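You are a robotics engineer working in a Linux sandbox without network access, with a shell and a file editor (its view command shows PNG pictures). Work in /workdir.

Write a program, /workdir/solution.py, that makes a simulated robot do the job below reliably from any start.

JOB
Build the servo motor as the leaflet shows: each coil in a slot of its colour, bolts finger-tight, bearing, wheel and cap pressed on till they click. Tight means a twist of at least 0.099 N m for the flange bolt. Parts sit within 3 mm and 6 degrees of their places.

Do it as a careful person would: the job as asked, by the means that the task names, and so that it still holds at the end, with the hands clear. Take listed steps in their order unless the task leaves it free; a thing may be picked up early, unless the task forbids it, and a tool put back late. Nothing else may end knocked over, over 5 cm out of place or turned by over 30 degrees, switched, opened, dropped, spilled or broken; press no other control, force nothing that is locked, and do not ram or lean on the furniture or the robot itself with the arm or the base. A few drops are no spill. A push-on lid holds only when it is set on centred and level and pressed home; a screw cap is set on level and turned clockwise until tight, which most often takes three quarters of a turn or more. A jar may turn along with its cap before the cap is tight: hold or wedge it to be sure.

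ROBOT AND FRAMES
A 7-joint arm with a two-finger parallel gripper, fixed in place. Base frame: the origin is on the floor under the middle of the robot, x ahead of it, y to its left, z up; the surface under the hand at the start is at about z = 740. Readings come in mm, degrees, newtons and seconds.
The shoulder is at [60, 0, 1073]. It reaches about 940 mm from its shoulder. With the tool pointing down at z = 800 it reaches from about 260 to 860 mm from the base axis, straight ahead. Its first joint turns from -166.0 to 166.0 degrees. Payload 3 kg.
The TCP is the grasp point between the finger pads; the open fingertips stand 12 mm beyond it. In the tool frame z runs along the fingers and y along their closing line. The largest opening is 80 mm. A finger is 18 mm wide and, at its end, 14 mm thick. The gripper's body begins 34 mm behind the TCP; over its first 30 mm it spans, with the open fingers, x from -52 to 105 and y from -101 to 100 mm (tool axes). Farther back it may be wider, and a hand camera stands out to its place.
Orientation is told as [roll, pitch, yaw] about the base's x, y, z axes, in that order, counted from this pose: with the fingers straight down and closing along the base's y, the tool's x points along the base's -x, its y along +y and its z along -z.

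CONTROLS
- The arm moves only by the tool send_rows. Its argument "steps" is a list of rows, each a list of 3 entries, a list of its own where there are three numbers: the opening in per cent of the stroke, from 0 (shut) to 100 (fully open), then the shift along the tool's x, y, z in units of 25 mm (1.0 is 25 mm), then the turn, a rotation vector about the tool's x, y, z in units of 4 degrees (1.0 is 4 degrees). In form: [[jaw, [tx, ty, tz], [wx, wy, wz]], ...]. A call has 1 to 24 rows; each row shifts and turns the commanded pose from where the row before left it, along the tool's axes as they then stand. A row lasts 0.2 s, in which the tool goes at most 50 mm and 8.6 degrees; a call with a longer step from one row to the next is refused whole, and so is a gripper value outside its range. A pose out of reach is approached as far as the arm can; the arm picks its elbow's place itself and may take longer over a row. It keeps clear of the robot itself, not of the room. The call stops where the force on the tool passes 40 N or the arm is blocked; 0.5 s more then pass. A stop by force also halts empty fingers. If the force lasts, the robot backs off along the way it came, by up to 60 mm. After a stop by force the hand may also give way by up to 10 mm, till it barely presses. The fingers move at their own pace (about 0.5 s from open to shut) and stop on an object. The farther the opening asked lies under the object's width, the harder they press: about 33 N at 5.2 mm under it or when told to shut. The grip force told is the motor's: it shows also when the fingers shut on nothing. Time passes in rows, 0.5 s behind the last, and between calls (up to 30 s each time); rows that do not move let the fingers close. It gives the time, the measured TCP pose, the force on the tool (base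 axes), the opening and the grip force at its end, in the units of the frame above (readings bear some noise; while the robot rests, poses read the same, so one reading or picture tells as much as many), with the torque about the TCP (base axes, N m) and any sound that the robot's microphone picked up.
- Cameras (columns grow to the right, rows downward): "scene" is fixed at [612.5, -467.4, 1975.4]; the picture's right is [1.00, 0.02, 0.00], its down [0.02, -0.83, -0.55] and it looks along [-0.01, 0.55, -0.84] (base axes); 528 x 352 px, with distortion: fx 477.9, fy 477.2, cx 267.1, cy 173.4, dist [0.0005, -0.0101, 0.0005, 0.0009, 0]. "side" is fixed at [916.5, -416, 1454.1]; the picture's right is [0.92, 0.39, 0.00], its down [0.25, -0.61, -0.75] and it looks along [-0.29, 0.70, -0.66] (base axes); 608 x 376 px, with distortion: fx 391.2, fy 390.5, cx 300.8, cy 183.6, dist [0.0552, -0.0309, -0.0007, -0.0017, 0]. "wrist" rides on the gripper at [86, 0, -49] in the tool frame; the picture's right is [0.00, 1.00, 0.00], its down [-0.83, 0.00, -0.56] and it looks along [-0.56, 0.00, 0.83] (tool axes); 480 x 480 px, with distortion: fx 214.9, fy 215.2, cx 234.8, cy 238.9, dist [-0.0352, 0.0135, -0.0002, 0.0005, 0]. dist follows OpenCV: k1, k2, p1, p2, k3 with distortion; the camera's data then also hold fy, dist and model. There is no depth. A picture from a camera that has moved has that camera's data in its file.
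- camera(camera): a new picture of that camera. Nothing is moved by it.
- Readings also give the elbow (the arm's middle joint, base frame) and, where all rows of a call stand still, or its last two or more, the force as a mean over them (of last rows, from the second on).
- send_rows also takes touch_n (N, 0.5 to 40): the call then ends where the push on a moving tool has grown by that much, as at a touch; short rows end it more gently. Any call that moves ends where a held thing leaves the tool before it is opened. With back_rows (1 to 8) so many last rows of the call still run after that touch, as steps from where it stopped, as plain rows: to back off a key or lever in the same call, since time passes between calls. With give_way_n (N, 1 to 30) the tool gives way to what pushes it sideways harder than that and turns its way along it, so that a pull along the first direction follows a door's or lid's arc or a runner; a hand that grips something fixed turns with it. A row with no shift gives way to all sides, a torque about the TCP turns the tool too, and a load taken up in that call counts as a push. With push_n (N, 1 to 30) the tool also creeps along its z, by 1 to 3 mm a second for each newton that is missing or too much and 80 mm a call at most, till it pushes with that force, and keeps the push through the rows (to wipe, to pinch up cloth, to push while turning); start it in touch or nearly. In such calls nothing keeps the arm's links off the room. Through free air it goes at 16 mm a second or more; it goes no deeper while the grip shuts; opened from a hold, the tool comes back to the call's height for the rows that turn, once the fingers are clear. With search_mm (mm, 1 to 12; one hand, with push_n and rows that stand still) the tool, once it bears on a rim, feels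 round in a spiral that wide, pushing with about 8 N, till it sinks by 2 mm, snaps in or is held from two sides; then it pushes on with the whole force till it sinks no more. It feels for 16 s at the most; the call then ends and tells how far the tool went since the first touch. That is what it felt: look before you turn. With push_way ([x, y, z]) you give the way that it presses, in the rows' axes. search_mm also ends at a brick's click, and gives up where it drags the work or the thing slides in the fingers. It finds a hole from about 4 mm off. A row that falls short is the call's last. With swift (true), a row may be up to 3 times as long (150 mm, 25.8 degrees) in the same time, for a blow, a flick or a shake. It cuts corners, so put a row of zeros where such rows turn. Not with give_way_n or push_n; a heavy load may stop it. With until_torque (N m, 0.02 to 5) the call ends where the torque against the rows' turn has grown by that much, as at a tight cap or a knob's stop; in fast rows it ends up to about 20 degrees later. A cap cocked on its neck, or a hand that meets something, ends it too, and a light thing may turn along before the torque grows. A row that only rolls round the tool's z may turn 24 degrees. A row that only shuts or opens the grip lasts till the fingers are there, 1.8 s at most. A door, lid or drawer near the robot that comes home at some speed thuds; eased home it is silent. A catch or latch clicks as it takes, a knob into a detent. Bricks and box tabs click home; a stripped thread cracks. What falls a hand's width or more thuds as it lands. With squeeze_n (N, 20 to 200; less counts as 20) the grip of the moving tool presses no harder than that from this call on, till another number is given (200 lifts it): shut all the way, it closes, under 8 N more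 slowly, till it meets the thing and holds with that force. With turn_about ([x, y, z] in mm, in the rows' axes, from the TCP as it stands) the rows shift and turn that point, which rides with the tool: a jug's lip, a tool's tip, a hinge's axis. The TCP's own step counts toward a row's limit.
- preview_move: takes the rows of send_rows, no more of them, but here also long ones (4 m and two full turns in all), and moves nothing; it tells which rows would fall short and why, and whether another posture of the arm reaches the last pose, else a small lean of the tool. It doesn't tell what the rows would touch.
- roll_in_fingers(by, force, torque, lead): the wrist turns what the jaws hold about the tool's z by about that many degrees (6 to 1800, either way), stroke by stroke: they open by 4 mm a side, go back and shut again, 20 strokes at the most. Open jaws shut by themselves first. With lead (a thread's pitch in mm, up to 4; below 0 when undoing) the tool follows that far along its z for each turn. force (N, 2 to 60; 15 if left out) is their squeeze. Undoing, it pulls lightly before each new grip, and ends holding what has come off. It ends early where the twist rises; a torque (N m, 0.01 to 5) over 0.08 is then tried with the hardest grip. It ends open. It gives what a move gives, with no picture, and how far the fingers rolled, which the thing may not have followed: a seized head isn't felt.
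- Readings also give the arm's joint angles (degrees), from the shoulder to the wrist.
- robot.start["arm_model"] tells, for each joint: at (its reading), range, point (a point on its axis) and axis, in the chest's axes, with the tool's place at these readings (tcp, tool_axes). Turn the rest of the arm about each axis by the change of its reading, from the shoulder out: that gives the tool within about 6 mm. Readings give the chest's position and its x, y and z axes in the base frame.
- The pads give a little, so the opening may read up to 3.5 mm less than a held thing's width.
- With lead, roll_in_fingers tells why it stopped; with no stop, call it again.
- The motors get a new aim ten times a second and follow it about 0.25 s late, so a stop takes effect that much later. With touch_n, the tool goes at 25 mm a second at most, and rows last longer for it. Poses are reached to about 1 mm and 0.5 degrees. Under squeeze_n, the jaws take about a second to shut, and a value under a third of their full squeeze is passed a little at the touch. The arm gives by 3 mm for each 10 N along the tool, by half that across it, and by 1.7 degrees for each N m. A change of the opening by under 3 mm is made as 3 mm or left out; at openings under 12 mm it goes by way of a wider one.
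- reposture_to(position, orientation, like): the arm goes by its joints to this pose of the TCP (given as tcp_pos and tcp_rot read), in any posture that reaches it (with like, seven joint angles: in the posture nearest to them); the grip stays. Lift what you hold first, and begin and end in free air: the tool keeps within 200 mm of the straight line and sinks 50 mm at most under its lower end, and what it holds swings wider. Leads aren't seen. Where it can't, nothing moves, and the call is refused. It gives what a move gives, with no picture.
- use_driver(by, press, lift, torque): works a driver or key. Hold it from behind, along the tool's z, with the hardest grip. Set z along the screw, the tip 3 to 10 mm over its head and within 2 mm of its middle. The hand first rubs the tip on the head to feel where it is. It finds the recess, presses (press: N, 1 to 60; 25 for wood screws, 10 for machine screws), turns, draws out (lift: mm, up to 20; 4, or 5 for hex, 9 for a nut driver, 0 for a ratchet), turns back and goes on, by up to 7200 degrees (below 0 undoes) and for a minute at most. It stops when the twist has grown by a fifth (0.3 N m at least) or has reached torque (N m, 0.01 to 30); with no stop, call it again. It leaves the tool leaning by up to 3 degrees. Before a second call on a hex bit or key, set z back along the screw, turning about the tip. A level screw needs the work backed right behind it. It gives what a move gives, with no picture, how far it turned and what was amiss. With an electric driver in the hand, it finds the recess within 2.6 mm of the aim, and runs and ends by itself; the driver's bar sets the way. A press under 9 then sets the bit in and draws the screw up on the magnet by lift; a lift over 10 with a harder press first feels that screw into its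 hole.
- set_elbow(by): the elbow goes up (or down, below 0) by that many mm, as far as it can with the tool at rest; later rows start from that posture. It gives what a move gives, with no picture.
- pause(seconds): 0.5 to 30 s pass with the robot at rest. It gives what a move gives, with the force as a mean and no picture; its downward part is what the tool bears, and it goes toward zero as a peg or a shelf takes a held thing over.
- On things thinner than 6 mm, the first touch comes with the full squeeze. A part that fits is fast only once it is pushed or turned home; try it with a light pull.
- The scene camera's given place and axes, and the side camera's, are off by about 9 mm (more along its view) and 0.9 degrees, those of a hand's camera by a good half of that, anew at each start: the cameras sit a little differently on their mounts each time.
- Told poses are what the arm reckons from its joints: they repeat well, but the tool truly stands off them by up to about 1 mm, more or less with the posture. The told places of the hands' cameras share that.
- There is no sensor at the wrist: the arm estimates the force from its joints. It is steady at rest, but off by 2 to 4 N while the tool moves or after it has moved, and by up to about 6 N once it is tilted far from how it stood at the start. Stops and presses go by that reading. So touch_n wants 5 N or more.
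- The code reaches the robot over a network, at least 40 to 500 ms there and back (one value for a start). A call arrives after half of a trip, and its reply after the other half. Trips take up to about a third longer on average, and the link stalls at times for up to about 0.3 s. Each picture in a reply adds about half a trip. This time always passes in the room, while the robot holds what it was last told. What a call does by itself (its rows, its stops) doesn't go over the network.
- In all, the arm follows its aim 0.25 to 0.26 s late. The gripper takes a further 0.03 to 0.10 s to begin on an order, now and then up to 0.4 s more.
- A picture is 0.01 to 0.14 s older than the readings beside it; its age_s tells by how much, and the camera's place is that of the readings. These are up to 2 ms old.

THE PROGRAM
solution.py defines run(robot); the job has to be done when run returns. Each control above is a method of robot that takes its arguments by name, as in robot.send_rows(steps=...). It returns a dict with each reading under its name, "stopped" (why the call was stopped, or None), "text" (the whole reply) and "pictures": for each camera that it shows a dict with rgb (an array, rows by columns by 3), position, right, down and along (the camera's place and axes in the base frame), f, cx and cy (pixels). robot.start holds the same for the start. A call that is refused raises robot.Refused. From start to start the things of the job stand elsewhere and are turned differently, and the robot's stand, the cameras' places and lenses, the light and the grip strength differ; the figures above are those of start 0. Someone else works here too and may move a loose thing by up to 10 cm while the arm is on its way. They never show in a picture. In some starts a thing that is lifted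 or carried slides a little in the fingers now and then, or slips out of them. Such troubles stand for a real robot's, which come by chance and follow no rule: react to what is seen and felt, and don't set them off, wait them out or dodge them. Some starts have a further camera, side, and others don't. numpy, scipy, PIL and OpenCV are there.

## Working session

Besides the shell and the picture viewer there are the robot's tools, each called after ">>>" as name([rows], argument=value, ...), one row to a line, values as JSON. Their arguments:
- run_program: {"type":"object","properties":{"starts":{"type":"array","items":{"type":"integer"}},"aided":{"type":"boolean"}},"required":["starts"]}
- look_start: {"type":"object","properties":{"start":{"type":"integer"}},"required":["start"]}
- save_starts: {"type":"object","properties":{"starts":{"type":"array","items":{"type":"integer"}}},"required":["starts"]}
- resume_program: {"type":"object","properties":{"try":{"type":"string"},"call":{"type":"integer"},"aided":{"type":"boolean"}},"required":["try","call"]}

Start 0 reads:
time: 0.0
tcp_pos: [337.8, 446.3, 1051.1]
tcp_rot: [0.0, 0.0, 0.0]
contact_force: [0.0, 0.0, 0.0]
moment: [0.0, 0.0, 0.0]
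grip_width: 80.0
grasp_force: 0.1
joint angles: [58.1, -2.5, 0.0, 124.6, 0.0, 57.9, 58.1]
elbow: [96.0, 57.9, 1392.0]
chest position: [-0.0, 0.1, 1072.8]
chest axes: [[1.0, 0.0, 0.0], [0.0, 1.0, 0.0], [0.0, 0.0, 1.0]]
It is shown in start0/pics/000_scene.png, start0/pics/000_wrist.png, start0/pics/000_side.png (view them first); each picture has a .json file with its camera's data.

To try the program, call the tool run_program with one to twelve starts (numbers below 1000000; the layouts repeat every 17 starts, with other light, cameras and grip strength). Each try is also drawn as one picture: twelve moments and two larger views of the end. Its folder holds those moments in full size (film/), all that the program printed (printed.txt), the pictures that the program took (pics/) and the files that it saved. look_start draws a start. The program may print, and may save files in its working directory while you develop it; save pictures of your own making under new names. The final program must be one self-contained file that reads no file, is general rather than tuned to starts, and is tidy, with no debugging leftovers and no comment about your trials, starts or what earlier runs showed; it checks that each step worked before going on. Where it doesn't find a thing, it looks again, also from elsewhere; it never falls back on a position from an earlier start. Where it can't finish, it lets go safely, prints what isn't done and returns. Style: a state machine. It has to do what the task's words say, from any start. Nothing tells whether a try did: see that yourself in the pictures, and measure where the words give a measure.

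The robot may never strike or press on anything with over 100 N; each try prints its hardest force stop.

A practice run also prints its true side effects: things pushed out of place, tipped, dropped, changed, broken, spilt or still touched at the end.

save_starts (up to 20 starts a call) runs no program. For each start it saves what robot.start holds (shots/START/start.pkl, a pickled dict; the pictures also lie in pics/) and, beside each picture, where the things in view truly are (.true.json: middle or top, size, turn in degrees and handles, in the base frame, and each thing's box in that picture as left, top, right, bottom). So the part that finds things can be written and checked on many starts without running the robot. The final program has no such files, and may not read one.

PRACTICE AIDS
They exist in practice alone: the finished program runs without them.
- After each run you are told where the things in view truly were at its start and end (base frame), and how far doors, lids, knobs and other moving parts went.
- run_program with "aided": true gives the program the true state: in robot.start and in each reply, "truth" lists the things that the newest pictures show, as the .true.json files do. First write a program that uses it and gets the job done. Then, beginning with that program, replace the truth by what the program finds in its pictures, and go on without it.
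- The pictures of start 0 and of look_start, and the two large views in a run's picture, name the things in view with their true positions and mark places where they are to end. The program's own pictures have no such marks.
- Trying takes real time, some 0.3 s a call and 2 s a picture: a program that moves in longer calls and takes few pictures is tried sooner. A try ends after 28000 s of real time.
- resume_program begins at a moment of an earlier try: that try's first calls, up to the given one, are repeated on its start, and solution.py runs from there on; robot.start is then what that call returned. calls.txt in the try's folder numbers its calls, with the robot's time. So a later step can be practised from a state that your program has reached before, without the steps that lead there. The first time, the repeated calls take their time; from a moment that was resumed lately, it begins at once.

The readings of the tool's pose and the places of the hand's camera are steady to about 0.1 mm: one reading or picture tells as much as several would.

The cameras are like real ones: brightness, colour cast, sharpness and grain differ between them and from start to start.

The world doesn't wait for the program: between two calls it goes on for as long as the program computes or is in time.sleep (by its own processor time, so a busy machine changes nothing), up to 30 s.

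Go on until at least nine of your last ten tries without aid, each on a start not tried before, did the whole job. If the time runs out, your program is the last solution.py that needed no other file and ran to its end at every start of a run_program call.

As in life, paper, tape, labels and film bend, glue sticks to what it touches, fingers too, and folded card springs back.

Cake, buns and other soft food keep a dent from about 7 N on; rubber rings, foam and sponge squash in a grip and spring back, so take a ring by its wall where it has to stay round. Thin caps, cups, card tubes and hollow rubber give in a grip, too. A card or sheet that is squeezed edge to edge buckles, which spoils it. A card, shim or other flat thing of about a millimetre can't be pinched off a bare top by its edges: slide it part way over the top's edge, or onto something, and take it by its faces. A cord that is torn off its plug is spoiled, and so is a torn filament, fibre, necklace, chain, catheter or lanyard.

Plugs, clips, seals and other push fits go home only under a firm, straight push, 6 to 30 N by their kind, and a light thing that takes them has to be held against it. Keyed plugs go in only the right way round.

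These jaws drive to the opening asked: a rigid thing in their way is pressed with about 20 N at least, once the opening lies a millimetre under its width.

```bash
cd /workdir; ls -laR . | head -50; nproc; free -g; python3 -c "import cv2, scipy, numpy; print(cv2.__version__, scipy.__version__, numpy.__version__)"; pip list 2>/dev/null | head -50
```

```text
.:
total 16
drwxr-xr-x  4 agent agent 4096 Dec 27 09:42 .
drwxr-xr-x 22 root  root  4096 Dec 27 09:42 ..
drwxr-xr-x  2 agent agent 4096 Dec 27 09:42 pics
drwxr-xr-x  3 agent agent 4096 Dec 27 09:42 start0

./pics:
total 8
drwxr-xr-x 2 agent agent 4096 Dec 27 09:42 .
drwxr-xr-x 4 agent agent 4096 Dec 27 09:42 ..

./start0:
total 12
drwxr-xr-x 3 agent agent 4096 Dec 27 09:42 .
drwxr-xr-x 4 agent agent 4096 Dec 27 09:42 ..
drwxr-xr-x 2 agent agent 4096 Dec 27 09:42 pics

./start0/pics:
total 1044
drwxr-xr-x 2 agent agent   4096 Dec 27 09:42 .
drwxr-xr-x 3 agent agent   4096 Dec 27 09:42 ..
-rw-r--r-- 1 agent agent    274 Jan  1  1970 000_scene.json
-rw-r--r-- 1 agent agent 319495 Jan  1  1970 000_scene.png
-rw-r--r-- 1 agent agent    275 Jan  1  1970 000_side.json
-rw-r--r-- 1 agent agent 364226 Jan  1  1970 000_side.png
-rw-r--r-- 1 agent agent    270 Jan  1  1970 000_wrist.json
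-rw-r--r-- 1 agent agent 359261 Jan  1  1970 000_wrist.png
2
               total        used        free      shared  buff/cache   available
Mem:               3           0           3           0           0           3
Swap:              0           0           0
4.12.0 1.16.1 2.3.5
```

View /workdir/start0/pics/000_scene.png

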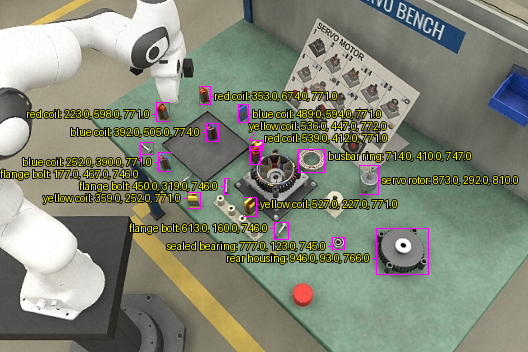

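View /workdir/start0/pics/000_wrist.png

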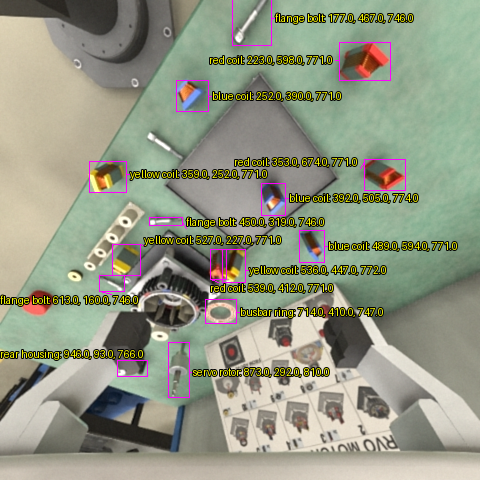

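View /workdir/start0/pics/000_side.png

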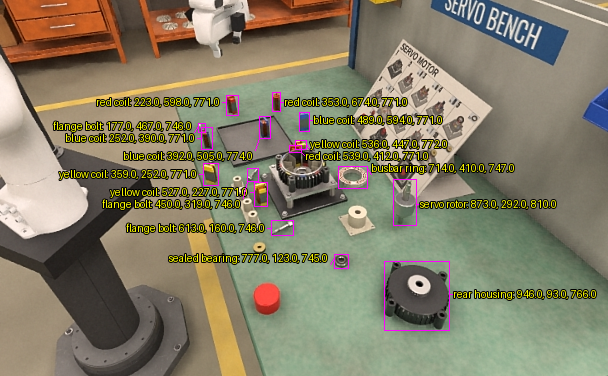

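>>> save_starts(starts=[0,1,2,3,4,5,6,7,8,9,10,11,12,13,14,15,16])

```text
shots/0: start.pkl, pics/000_scene.true.json, pics/000_wrist.true.json, pics/000_side.true.json
shots/1: start.pkl, pics/000_scene.true.json, pics/000_wrist.true.json, pics/000_side.true.json
shots/2: start.pkl, pics/000_scene.true.json, pics/000_wrist.true.json, pics/000_side.true.json
shots/3: start.pkl, pics/000_scene.true.json, pics/000_wrist.true.json, pics/000_side.true.json
shots/4: start.pkl, pics/000_scene.true.json, pics/000_wrist.true.json, pics/000_side.true.json
shots/5: start.pkl, pics/000_scene.true.json, pics/000_wrist.true.json, pics/000_side.true.json
shots/6: start.pkl, pics/000_scene.true.json, pics/000_wrist.true.json, pics/000_side.true.json
shots/7: start.pkl, pics/000_scene.true.json, pics/000_wrist.true.json, pics/000_side.true.json
shots/8: start.pkl, pics/000_scene.true.json, pics/000_wrist.true.json, pics/000_side.true.json
shots/9: start.pkl, pics/000_scene.true.json, pics/000_wrist.true.json, pics/000_side.true.json
shots/10: start.pkl, pics/000_scene.true.json, pics/000_wrist.true.json, pics/000_side.true.json
shots/11: start.pkl, pics/000_scene.true.json, pics/000_wrist.true.json, pics/000_side.true.json
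shots/12: start.pkl, pics/000_scene.true.json, pics/000_wrist.true.json, pics/000_side.true.json
shots/13: start.pkl, pics/000_scene.true.json, pics/000_wrist.true.json, pics/000_side.true.json
shots/14: start.pkl, pics/000_scene.true.json, pics/000_wrist.true.json, pics/000_side.true.json
shots/15: start.pkl, pics/000_scene.true.json, pics/000_wrist.true.json, pics/000_side.true.json
shots/16: start.pkl, pics/000_scene.true.json, pics/000_wrist.true.json, pics/000_side.true.json
```

```bash
cd /workdir; cat start0/pics/*.json; python3 --version; which gcc g++ cc; python3 -c "import matplotlib" ; python3 -c "import sklearn"; python3 -c "import torch"; python3 -c "import mujoco"; python3 -c "import numba"
```

```text
{"position": [612.5, -467.4, 1975.4], "right": [0.9997, 0.0226, 0.0], "down": [0.0189, -0.8349, -0.5501], "along": [-0.0125, 0.5499, -0.8351], "f": 477.9, "cx": 267.1, "cy": 173.4, "fy": 477.2, "dist": [0.0005, -0.0101, 0.0005, 0.0009, 0], "model": "radial", "age_s": 0.083}{"position": [916.5, -416.0, 1454.1], "right": [0.9226, 0.3858, 0.0], "down": [0.2534, -0.606, -0.7541], "along": [-0.2909, 0.6957, -0.6568], "f": 391.2, "cx": 300.8, "cy": 183.6, "fy": 390.5, "dist": [0.0552, -0.0309, -0.0007, -0.0017, 0], "model": "radial", "age_s": 0.101}{"position": [252.7, 446.1, 1099.1], "right": [0.0004, 1.0, 0.0003], "down": [0.8269, -0.0005, 0.5623], "along": [0.5623, -0.0, -0.8269], "f": 214.9, "cx": 234.8, "cy": 238.9, "fy": 215.2, "dist": [-0.0352, 0.0135, -0.0002, 0.0005, 0], "model": "radial", "age_s": 0.092}Python 3.13.15which: no gcc in (/usr/local/sbin:/usr/local/bin:/usr/sbin:/usr/bin:/sbin:/bin)
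which: no g++ in (/usr/local/sbin:/usr/local/bin:/usr/sbin:/usr/bin:/sbin:/bin)
which: no cc in (/usr/local/sbin:/usr/local/bin:/usr/sbin:/usr/bin:/sbin:/bin)
Traceback (most recent call last):
  File "<string>", line 1, in <module>
    import matplotlib
ModuleNotFoundError: No module named 'matplotlib'
Traceback (most recent call last):
  File "<string>", line 1, in <module>
    import sklearn
ModuleNotFoundError: No module named 'sklearn'
Traceback (most recent call last):
  File "<string>", line 1, in <module>
    import torch
ModuleNotFoundError: No module named 'torch'
Traceback (most recent call last):
  File "<string>", line 1, in <module>
    import numba
ModuleNotFoundError: No module named 'numba'
```

```bash
cd /workdir; ls -R shots/0; cat shots/0/pics/000_scene.true.json; echo; python3 -c "
import pickle
d=pickle.load(open('shots/0/start.pkl','rb'))
for k,v in d.items():
    if k=='pictures':
        for c,p in v.items():
            print(c,{kk:(vv if kk!='rgb' else vv.shape) for kk,vv in p.items()})
    else: print(k,repr(v))
"
```

```text
shots/0:
pics
start.pkl

shots/0/pics:
000_scene.json
000_scene.png
000_scene.true.json
000_side.json
000_side.png
000_side.true.json
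000_wrist.json
000_wrist.png
000_wrist.true.json
{"time_s": 0.0, "things": [{"name": "red coil", "centre": [539.0, 412.0, 771.0], "size": [21.0, 31.0, 61.0], "yaw": 109.0, "tilt": 0, "foot_top_z": [740.0, 801.0], "box": [250, 146, 260, 164]}, {"name": "yellow coil", "centre": [359.0, 252.0, 771.0], "size": [21.0, 31.0, 61.0], "yaw": -91.0, "tilt": 0, "foot_top_z": [740.0, 801.0], "box": [187, 192, 200, 208]}, {"name": "blue coil", "centre": [252.0, 390.0, 771.0], "size": [21.0, 31.0, 61.0], "yaw": 40.0, "tilt": 0, "foot_top_z": [740.0, 801.0], "box": [158, 152, 171, 171]}, {"name": "red coil", "centre": [353.0, 674.0, 771.0], "size": [21.0, 31.0, 61.0], "yaw": 42.0, "tilt": 0, "foot_top_z": [740.0, 801.0], "box": [199, 86, 210, 104]}, {"name": "yellow coil", "centre": [536.0, 447.0, 772.0], "size": [21.0, 31.0, 61.0], "yaw": -45.0, "tilt": 21, "foot_top_z": [740.0, 804.0], "box": [249, 140, 262, 150]}, {"name": "blue coil", "centre": [392.0, 505.0, 774.0], "size": [21.0, 31.0, 61.0], "yaw": 51.0, "tilt": 0, "foot_top_z": [744.0, 805.0], "box": [206, 123, 218, 141]}, {"name": "red coil", "centre": [223.0, 598.0, 771.0], "size": [21.0, 31.0, 61.0], "yaw": 149.0, "tilt": 0, "foot_top_z": [740.0, 801.0], "box": [156, 102, 169, 121]}, {"name": "yellow coil", "centre": [527.0, 227.0, 771.0], "size": [21.0, 31.0, 61.0], "yaw": 136.0, "tilt": 0, "foot_top_z": [740.0, 801.0], "box": [243, 197, 256, 216]}, {"name": "blue coil", "centre": [489.0, 594.0, 771.0], "size": [21.0, 31.0, 61.0], "yaw": -49.0, "tilt": 0, "foot_top_z": [740.0, 801.0], "box": [238, 104, 248, 122]}, {"name": "servo rotor", "centre": [873.0, 292.0, 810.0], "size": [50.0, 50.0, 141.0], "yaw": -6.0, "tilt": 0, "foot_top_z": [740.0, 881.0], "box": [359, 165, 378, 194]}, {"name": "busbar ring", "centre": [714.0, 410.0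, 747.0], "size": [81.0, 81.0, 14.0], "yaw": 64.0, "tilt": 0, "foot_top_z": [740.0, 754.0], "box": [298, 149, 324, 172]}, {"name": "rear housing", "centre": [946.0, 93.0, 766.0], "size": [116.0, 116.0, 52.0], "yaw": 6.0, "tilt": 0, "foot_top_z": [740.0, 792.0], "box": [376, 228, 428, 274]}, {"name": "sealed bearing", "centre": [777.0, 123.0, 745.0], "size": [32.0, 32.0, 10.0], "yaw": -57.0, "tilt": 0, "foot_top_z": [740.0, 750.0], "box": [332, 237, 344, 249]}, {"name": "flange bolt", "centre": [177.0, 467.0, 746.0], "size": [16.0, 16.0, 57.0], "yaw": -151.0, "tilt": 85, "foot_top_z": [734.0, 758.0], "box": [140, 142, 153, 154]}, {"name": "flange bolt", "centre": [613.0, 160.0, 746.0], "size": [16.0, 16.0, 57.0], "yaw": -30.0, "tilt": 85, "foot_top_z": [732.0, 760.0], "box": [274, 222, 288, 239]}, {"name": "flange bolt", "centre": [450.0, 319.0, 746.0], "size": [16.0, 16.0, 57.0], "yaw": 20.0, "tilt": 85, "foot_top_z": [734.0, 758.0], "box": [224, 178, 229, 194]}]}
stopped None
text 'time: 0.0\ntcp_pos: [337.8, 446.3, 1051.1]\ntcp_rot: [0.0, 0.0, 0.0]\ncontact_force: [0.0, 0.0, 0.0]\nmoment: [0.0, 0.0, 0.0]\ngrip_width: 80.0\ngrasp_force: 0.1\njoint angles: [58.1, -2.5, 0.0, 124.6, 0.0, 57.9, 58.1]\nelbow: [96.0, 57.9, 1392.0]\nchest position: [-0.0, 0.1, 1072.8]\nchest axes: [[1.0, 0.0, 0.0], [0.0, 1.0, 0.0], [0.0, 0.0, 1.0]]'
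time 0.0
tcp_pos [337.8, 446.3, 1051.1]
tcp_rot [0.0, 0.0, 0.0]
contact_force [0.0, 0.0, 0.0]
moment [0.0, 0.0, 0.0]
grip_width 80.0
grasp_force 0.1
joint angles [58.1, -2.5, 0.0, 124.6, 0.0, 57.9, 58.1]
elbow [96.0, 57.9, 1392.0]
chest position [-0.0, 0.1, 1072.8]
chest axes [[1.0, 0.0, 0.0], [0.0, 1.0, 0.0], [0.0, 0.0, 1.0]]
scene {'position': array([ 612.5, -467.4, 1975.4]), 'right': array([0.9997, 0.0226, 0.    ]), 'down': array([ 0.0189, -0.8349, -0.5501]), 'along': array([-0.0125,  0.5499, -0.8351]), 'f': 477.9, 'cx': 267.1, 'cy': 173.4, 'fy': 477.2, 'dist': array([ 0.0005, -0.0101,  0.0005,  0.0009,  0.    ]), 'model': 'radial', 'age_s': 0.083, 'rgb': (352, 528, 3)}
wrist {'position': array([ 252.7,  446.1, 1099.1]), 'right': array([4.e-04, 1.e+00, 3.e-04]), 'down': array([ 8.269e-01, -5.000e-04,  5.623e-01]), 'along': array([ 0.5623, -0.    , -0.8269]), 'f': 214.9, 'cx': 234.8, 'cy': 238.9, 'fy': 215.2, 'dist': array([-0.0352,  0.0135, -0.0002,  0.0005,  0.    ]), 'model': 'radial', 'age_s': 0.092, 'rgb': (480, 480, 3)}
side {'position': array([ 916.5, -416. , 1454.1]), 'right': array([0.9226, 0.3858, 0.    ]), 'down': array([ 0.2534, -0.606 , -0.7541]), 'along': array([-0.2909,  0.6957, -0.6568]), 'f': 391.2, 'cx': 300.8, 'cy': 183.6, 'fy': 390.5, 'dist': array([ 0.0552, -0.0309, -0.0007, -0.0017,  0.    ]), 'model': 'radial', 'age_s': 0.101, 'rgb': (376, 608, 3)}
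arm_model {'at': [58.07, -2.51, 0.04, 124.59, 0.01, 57.89, 58.12], 'range': [[-164.0, 164.0], [-99.0, 99.0], [-164.0, 164.0], [6.0, 174.0], [-164.0, 164.0], [-33.0, 179.0], [-209.0, 119.0]], 'point': [[60.0, 0.0, 0.0], [60.0, 0.0, 0.0], [52.7, -11.7, 315.7], [96.2, 58.3, 319.3], [291.3, 371.7, 185.2], [291.3, 371.7, 185.2], [337.8, 446.5, 78.3]], 'axis': [[0.0, 0.0, 1.0], [-0.8487, 0.5288, 0.0], [-0.0231, -0.0371, 0.999], [-0.8491, 0.5283, 0.0], [0.4476, 0.7194, -0.5312], [-0.849, 0.5283, 0.0001], [0.0002, 0.0004, -1.0]], 'slides': [False, False, False, False, False, False, False], 'tcp': [337.8, 446.5, -21.7], 'tool_axes': [[-1.0, 0.0002, -0.0002], [0.0002, 1.0, 0.0004], [0.0002, 0.0004, -1.0]]}
```

```bash
cd /workdir; mkdir -p v; python3 -c "
import cv2
for c in ['scene','side','wrist']:
    im=cv2.imread(f'shots/0/pics/000_{c}.png')
    cv2.imwrite(f'v/s0_{c}.png',cv2.resize(im,None,fx=3 if c!='wrist' else 2.5,fy=3 if c!='wrist' else 2.5,interpolation=cv2.INTER_CUBIC))
"; cat shots/0/pics/000_wrist.true.json | python3 -c "
import json,sys
d=json.load(sys.stdin)
print(d.keys())
for t in d['things']: print(t)"; cat shots/0/pics/000_side.true.json | python3 -c "
import json,sys
d=json.load(sys.stdin)
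for t in d['things']: print(t)"
```

```text
dict_keys(['time_s', 'things'])
{'name': 'red coil', 'centre': [539.0, 412.0, 771.0], 'size': [21.0, 31.0, 61.0], 'yaw': 109.0, 'tilt': 0, 'foot_top_z': [740.0, 801.0], 'box': [210, 249, 226, 279]}
{'name': 'yellow coil', 'centre': [359.0, 252.0, 771.0], 'size': [21.0, 31.0, 61.0], 'yaw': -91.0, 'tilt': 0, 'foot_top_z': [740.0, 801.0], 'box': [89, 161, 126, 192]}
{'name': 'blue coil', 'centre': [252.0, 390.0, 771.0], 'size': [21.0, 31.0, 61.0], 'yaw': 40.0, 'tilt': 0, 'foot_top_z': [740.0, 801.0], 'box': [176, 80, 208, 111]}
{'name': 'red coil', 'centre': [353.0, 674.0, 771.0], 'size': [21.0, 31.0, 61.0], 'yaw': 42.0, 'tilt': 0, 'foot_top_z': [740.0, 801.0], 'box': [364, 159, 405, 190]}
{'name': 'yellow coil', 'centre': [536.0, 447.0, 772.0], 'size': [21.0, 31.0, 61.0], 'yaw': -45.0, 'tilt': 21, 'foot_top_z': [740.0, 804.0], 'box': [222, 249, 245, 282]}
{'name': 'blue coil', 'centre': [392.0, 505.0, 774.0], 'size': [21.0, 31.0, 61.0], 'yaw': 51.0, 'tilt': 0, 'foot_top_z': [744.0, 805.0], 'box': [261, 183, 285, 215]}
{'name': 'red coil', 'centre': [223.0, 598.0, 771.0], 'size': [21.0, 31.0, 61.0], 'yaw': 149.0, 'tilt': 0, 'foot_top_z': [740.0, 801.0], 'box': [339, 42, 390, 80]}
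{'name': 'yellow coil', 'centre': [527.0, 227.0, 771.0], 'size': [21.0, 31.0, 61.0], 'yaw': 136.0, 'tilt': 0, 'foot_top_z': [740.0, 801.0], 'box': [112, 244, 140, 275]}
{'name': 'blue coil', 'centre': [489.0, 594.0, 771.0], 'size': [21.0, 31.0, 61.0], 'yaw': -49.0, 'tilt': 0, 'foot_top_z': [740.0, 801.0], 'box': [299, 230, 324, 262]}
{'name': 'servo rotor', 'centre': [873.0, 292.0, 810.0], 'size': [50.0, 50.0, 141.0], 'yaw': -6.0, 'tilt': 0, 'foot_top_z': [740.0, 881.0], 'box': [168, 342, 189, 397]}
{'name': 'busbar ring', 'centre': [714.0, 410.0, 747.0], 'size': [81.0, 81.0, 14.0], 'yaw': 64.0, 'tilt': 0, 'foot_top_z': [740.0, 754.0], 'box': [205, 299, 236, 323]}
{'name': 'rear housing', 'centre': [946.0, 93.0, 766.0], 'size': [116.0, 116.0, 52.0], 'yaw': 6.0, 'tilt': 0, 'foot_top_z': [740.0, 792.0], 'box': [117, 360, 147, 376]}
{'name': 'sealed bearing', 'centre': [777.0, 123.0, 745.0], 'size': [32.0, 32.0, 10.0], 'yaw': -57.0, 'tilt': 0, 'foot_top_z': [740.0, 750.0]}
{'name': 'flange bolt', 'centre': [177.0, 467.0, 746.0], 'size': [16.0, 16.0, 57.0], 'yaw': -151.0, 'tilt': 85, 'foot_top_z': [734.0, 758.0], 'box': [232, -9, 271, 45]}
{'name': 'flange bolt', 'centre': [613.0, 160.0, 746.0], 'size': [16.0, 16.0, 57.0], 'yaw': -30.0, 'tilt': 85, 'foot_top_z': [732.0, 760.0], 'box': [99, 275, 124, 291]}
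{'name': 'flange bolt', 'centre': [450.0, 319.0, 746.0], 'size': [16.0, 16.0, 57.0], 'yaw': 20.0, 'tilt': 85, 'foot_top_z': [734.0, 758.0], 'box': [149, 217, 182, 225]}
{'name': 'red coil', 'centre': [539.0, 412.0, 771.0], 'size': [21.0, 31.0, 61.0], 'yaw': 109.0, 'tilt': 0, 'foot_top_z': [740.0, 801.0], 'box': [289, 145, 301, 152]}
{'name': 'yellow coil', 'centre': [359.0, 252.0, 771.0], 'size': [21.0, 31.0, 61.0], 'yaw': -91.0, 'tilt': 0, 'foot_top_z': [740.0, 801.0], 'box': [203, 163, 218, 185]}
{'name': 'blue coil', 'centre': [252.0, 390.0, 771.0], 'size': [21.0, 31.0, 61.0], 'yaw': 40.0, 'tilt': 0, 'foot_top_z': [740.0, 801.0], 'box': [201, 127, 212, 149]}
{'name': 'red coil', 'centre': [353.0, 674.0, 771.0], 'size': [21.0, 31.0, 61.0], 'yaw': 42.0, 'tilt': 0, 'foot_top_z': [740.0, 801.0], 'box': [272, 92, 280, 111]}
{'name': 'yellow coil', 'centre': [536.0, 447.0, 772.0], 'size': [21.0, 31.0, 61.0], 'yaw': -45.0, 'tilt': 21, 'foot_top_z': [740.0, 804.0], 'box': [295, 140, 306, 149]}
{'name': 'blue coil', 'centre': [392.0, 505.0, 774.0], 'size': [21.0, 31.0, 61.0], 'yaw': 51.0, 'tilt': 0, 'foot_top_z': [744.0, 805.0], 'box': [259, 116, 270, 138]}
{'name': 'red coil', 'centre': [223.0, 598.0, 771.0], 'size': [21.0, 31.0, 61.0], 'yaw': 149.0, 'tilt': 0, 'foot_top_z': [740.0, 801.0], 'box': [226, 95, 238, 115]}
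{'name': 'yellow coil', 'centre': [527.0, 227.0, 771.0], 'size': [21.0, 31.0, 61.0], 'yaw': 136.0, 'tilt': 0, 'foot_top_z': [740.0, 801.0], 'box': [254, 182, 267, 206]}
{'name': 'blue coil', 'centre': [489.0, 594.0, 771.0], 'size': [21.0, 31.0, 61.0], 'yaw': -49.0, 'tilt': 0, 'foot_top_z': [740.0, 801.0], 'box': [299, 112, 309, 131]}
{'name': 'servo rotor', 'centre': [873.0, 292.0, 810.0], 'size': [50.0, 50.0, 141.0], 'yaw': -6.0, 'tilt': 0, 'foot_top_z': [740.0, 881.0], 'box': [393, 179, 416, 225]}
{'name': 'busbar ring', 'centre': [714.0, 410.0, 747.0], 'size': [81.0, 81.0, 14.0], 'yaw': 64.0, 'tilt': 0, 'foot_top_z': [740.0, 754.0], 'box': [338, 166, 367, 188]}
{'name': 'rear housing', 'centre': [946.0, 93.0, 766.0], 'size': [116.0, 116.0, 52.0], 'yaw': 6.0, 'tilt': 0, 'foot_top_z': [740.0, 792.0], 'box': [384, 261, 449, 330]}
{'name': 'sealed bearing', 'centre': [777.0, 123.0, 745.0], 'size': [32.0, 32.0, 10.0], 'yaw': -57.0, 'tilt': 0, 'foot_top_z': [740.0, 750.0], 'box': [334, 254, 348, 268]}
{'name': 'flange bolt', 'centre': [177.0, 467.0, 746.0], 'size': [16.0, 16.0, 57.0], 'yaw': -151.0, 'tilt': 85, 'foot_top_z': [734.0, 758.0], 'box': [198, 123, 205, 132]}
{'name': 'flange bolt', 'centre': [613.0, 160.0, 746.0], 'size': [16.0, 16.0, 57.0], 'yaw': -30.0, 'tilt': 85, 'foot_top_z': [732.0, 760.0], 'box': [271, 220, 293, 235]}
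{'name': 'flange bolt', 'centre': [450.0, 319.0, 746.0], 'size': [16.0, 16.0, 57.0], 'yaw': 20.0, 'tilt': 85, 'foot_top_z': [734.0, 758.0], 'box': [247, 168, 258, 181]}
```

View /workdir/v/s0_scene.png

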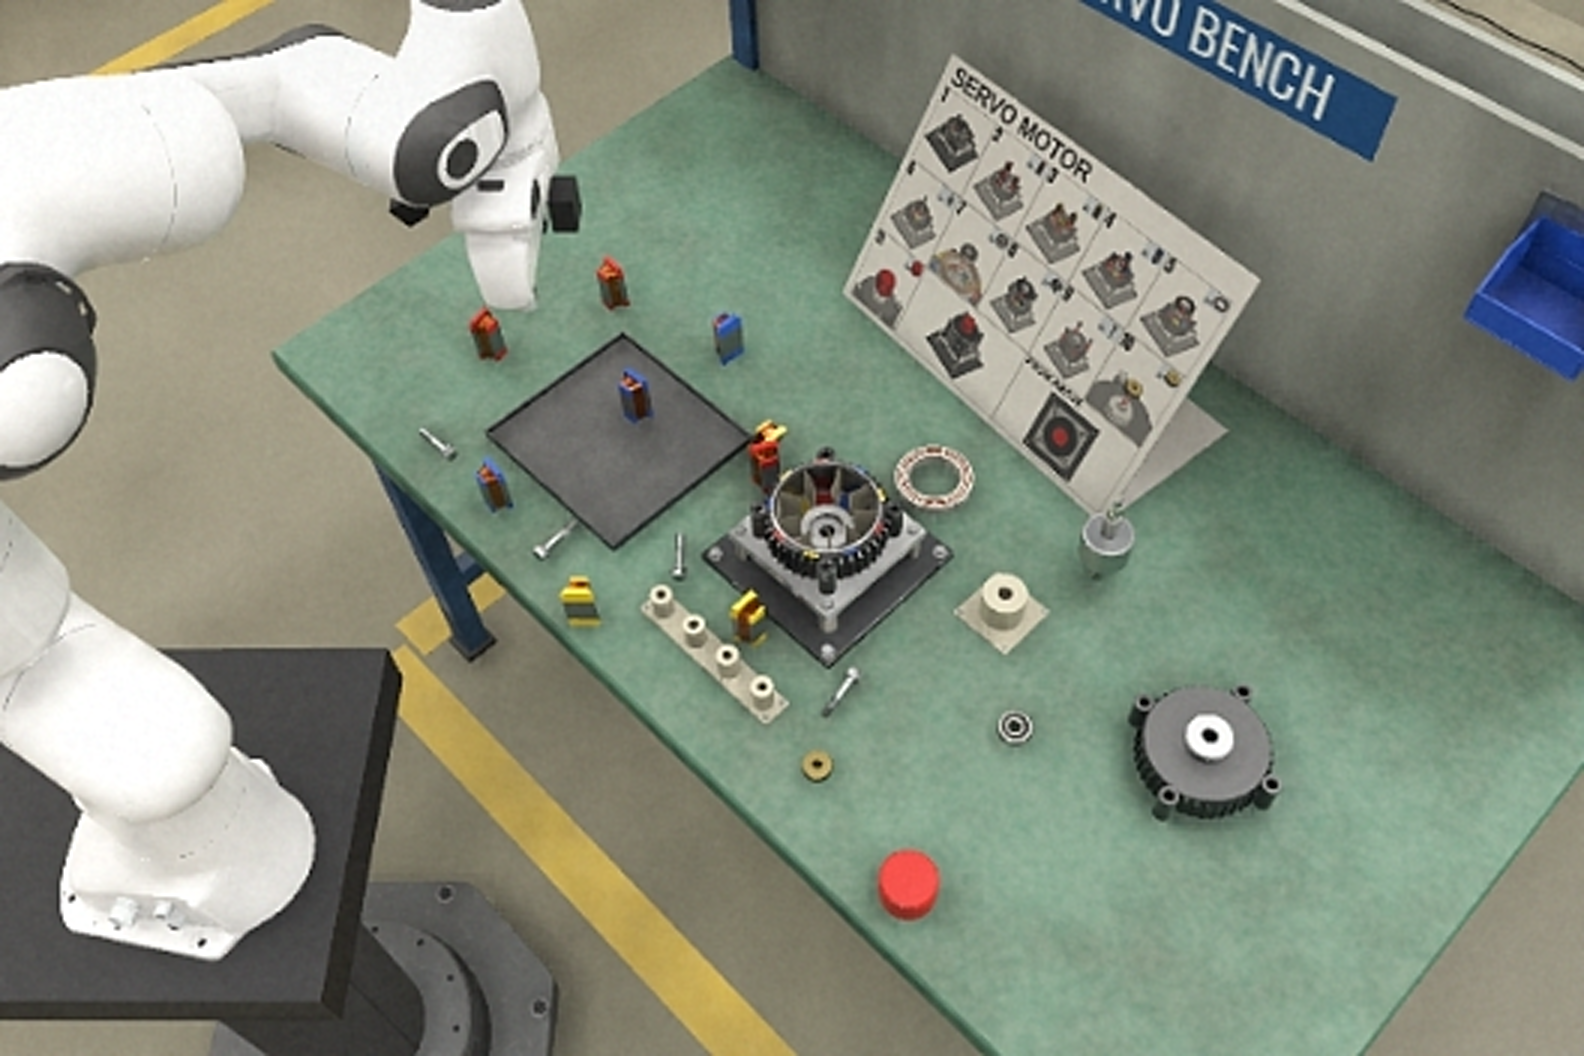

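View /workdir/v/s0_side.png

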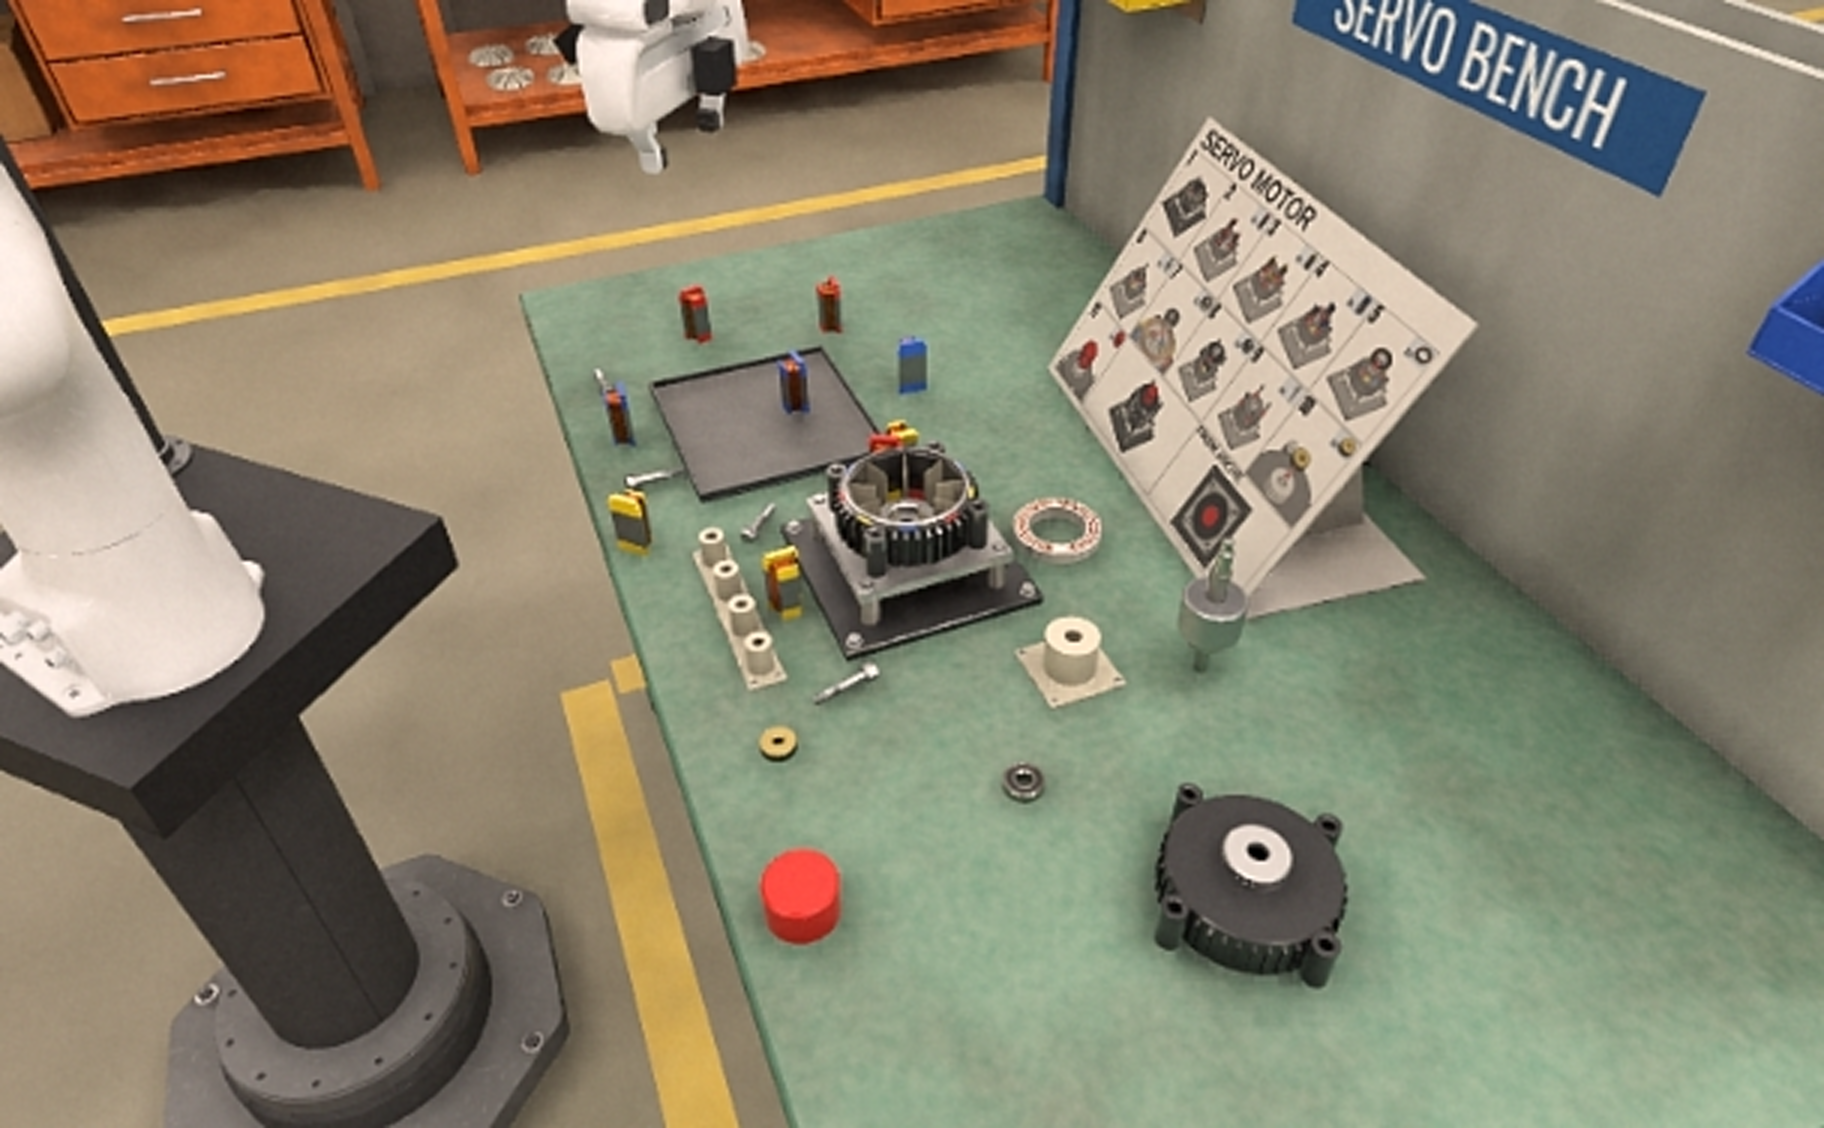

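View /workdir/v/s0_wrist.png

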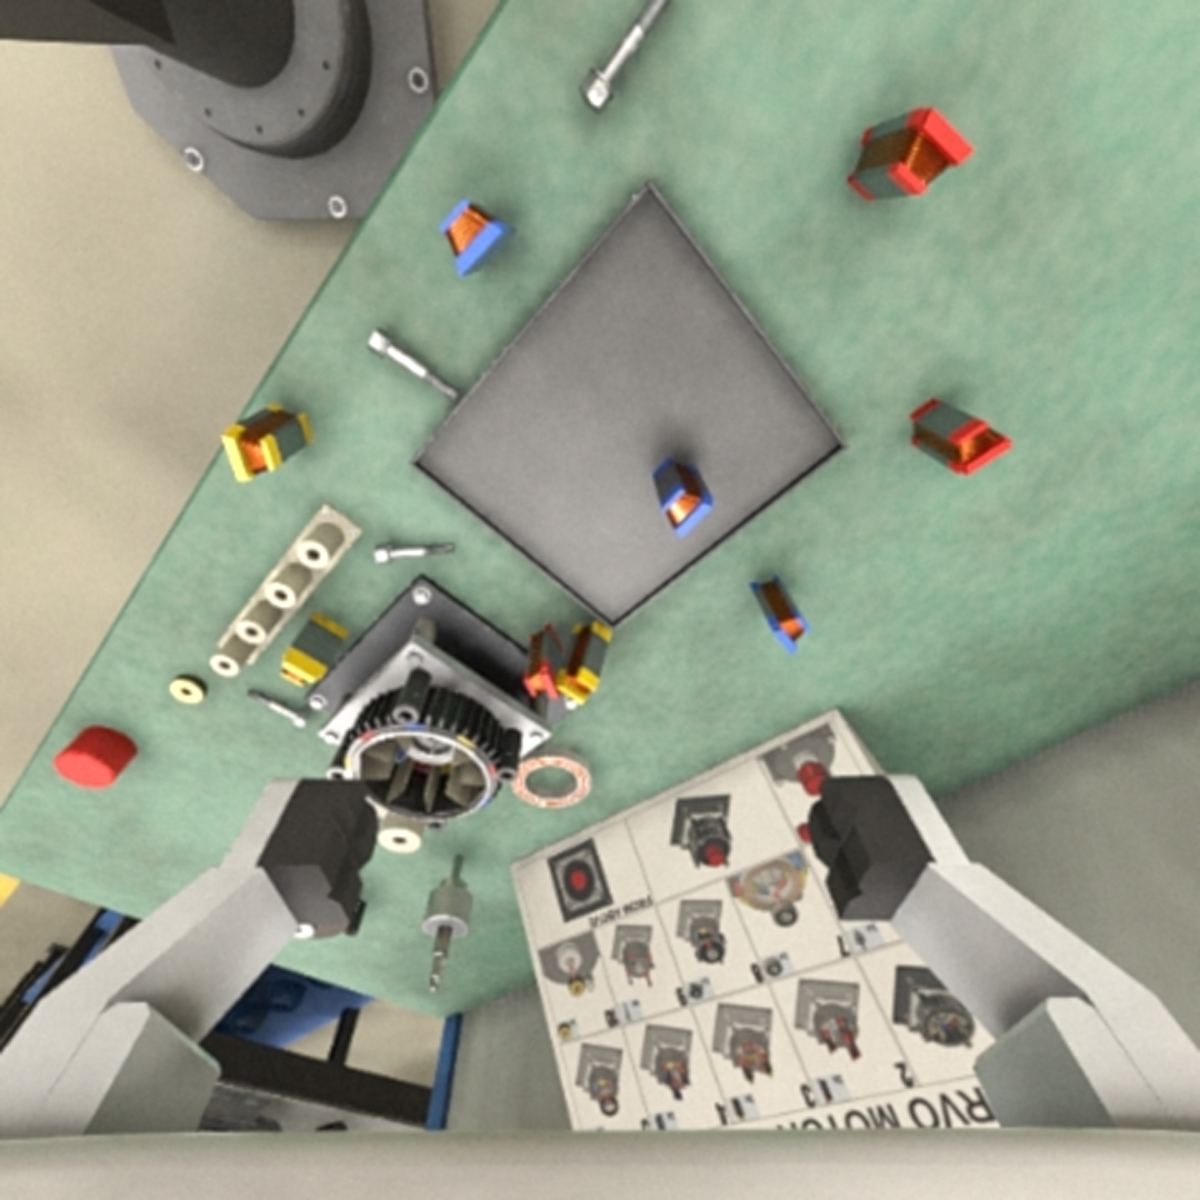

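```bash
cd /workdir; python3 -c "
import cv2,numpy as np,os
for g,rng in enumerate([range(1,5),range(5,9),range(9,13),range(13,17)]):
    ims=[]
    for s in rng:
        im=cv2.imread(f'shots/{s}/pics/000_scene.png')
        print(s,im.shape,os.path.exists(f'shots/{s}/pics/000_side.png'), cv2.imread(f'shots/{s}/pics/000_wrist.png').shape)
        im=cv2.resize(im,(950,634),interpolation=cv2.INTER_CUBIC)
        cv2.putText(im,str(s),(10,30),0,1,(0,0,255),2)
        ims.append(im)
    cv2.imwrite(f'v/lay{g}.png',np.vstack([np.hstack(ims[:2]),np.hstack(ims[2:])]))
"
```

```text
1 (352, 528, 3) True (480, 480, 3)
2 (352, 528, 3) True (480, 480, 3)
3 (352, 528, 3) True (480, 480, 3)
4 (352, 528, 3) True (480, 480, 3)
5 (352, 528, 3) True (480, 480, 3)
6 (352, 528, 3) True (480, 480, 3)
7 (352, 528, 3) True (480, 480, 3)
8 (352, 528, 3) True (480, 480, 3)
9 (352, 528, 3) True (480, 480, 3)
10 (352, 528, 3) True (480, 480, 3)
11 (352, 528, 3) True (480, 480, 3)
12 (352, 528, 3) True (480, 480, 3)
13 (352, 528, 3) True (480, 480, 3)
14 (352, 528, 3) True (480, 480, 3)
15 (352, 528, 3) True (480, 480, 3)
16 (352, 528, 3) True (480, 480, 3)
```

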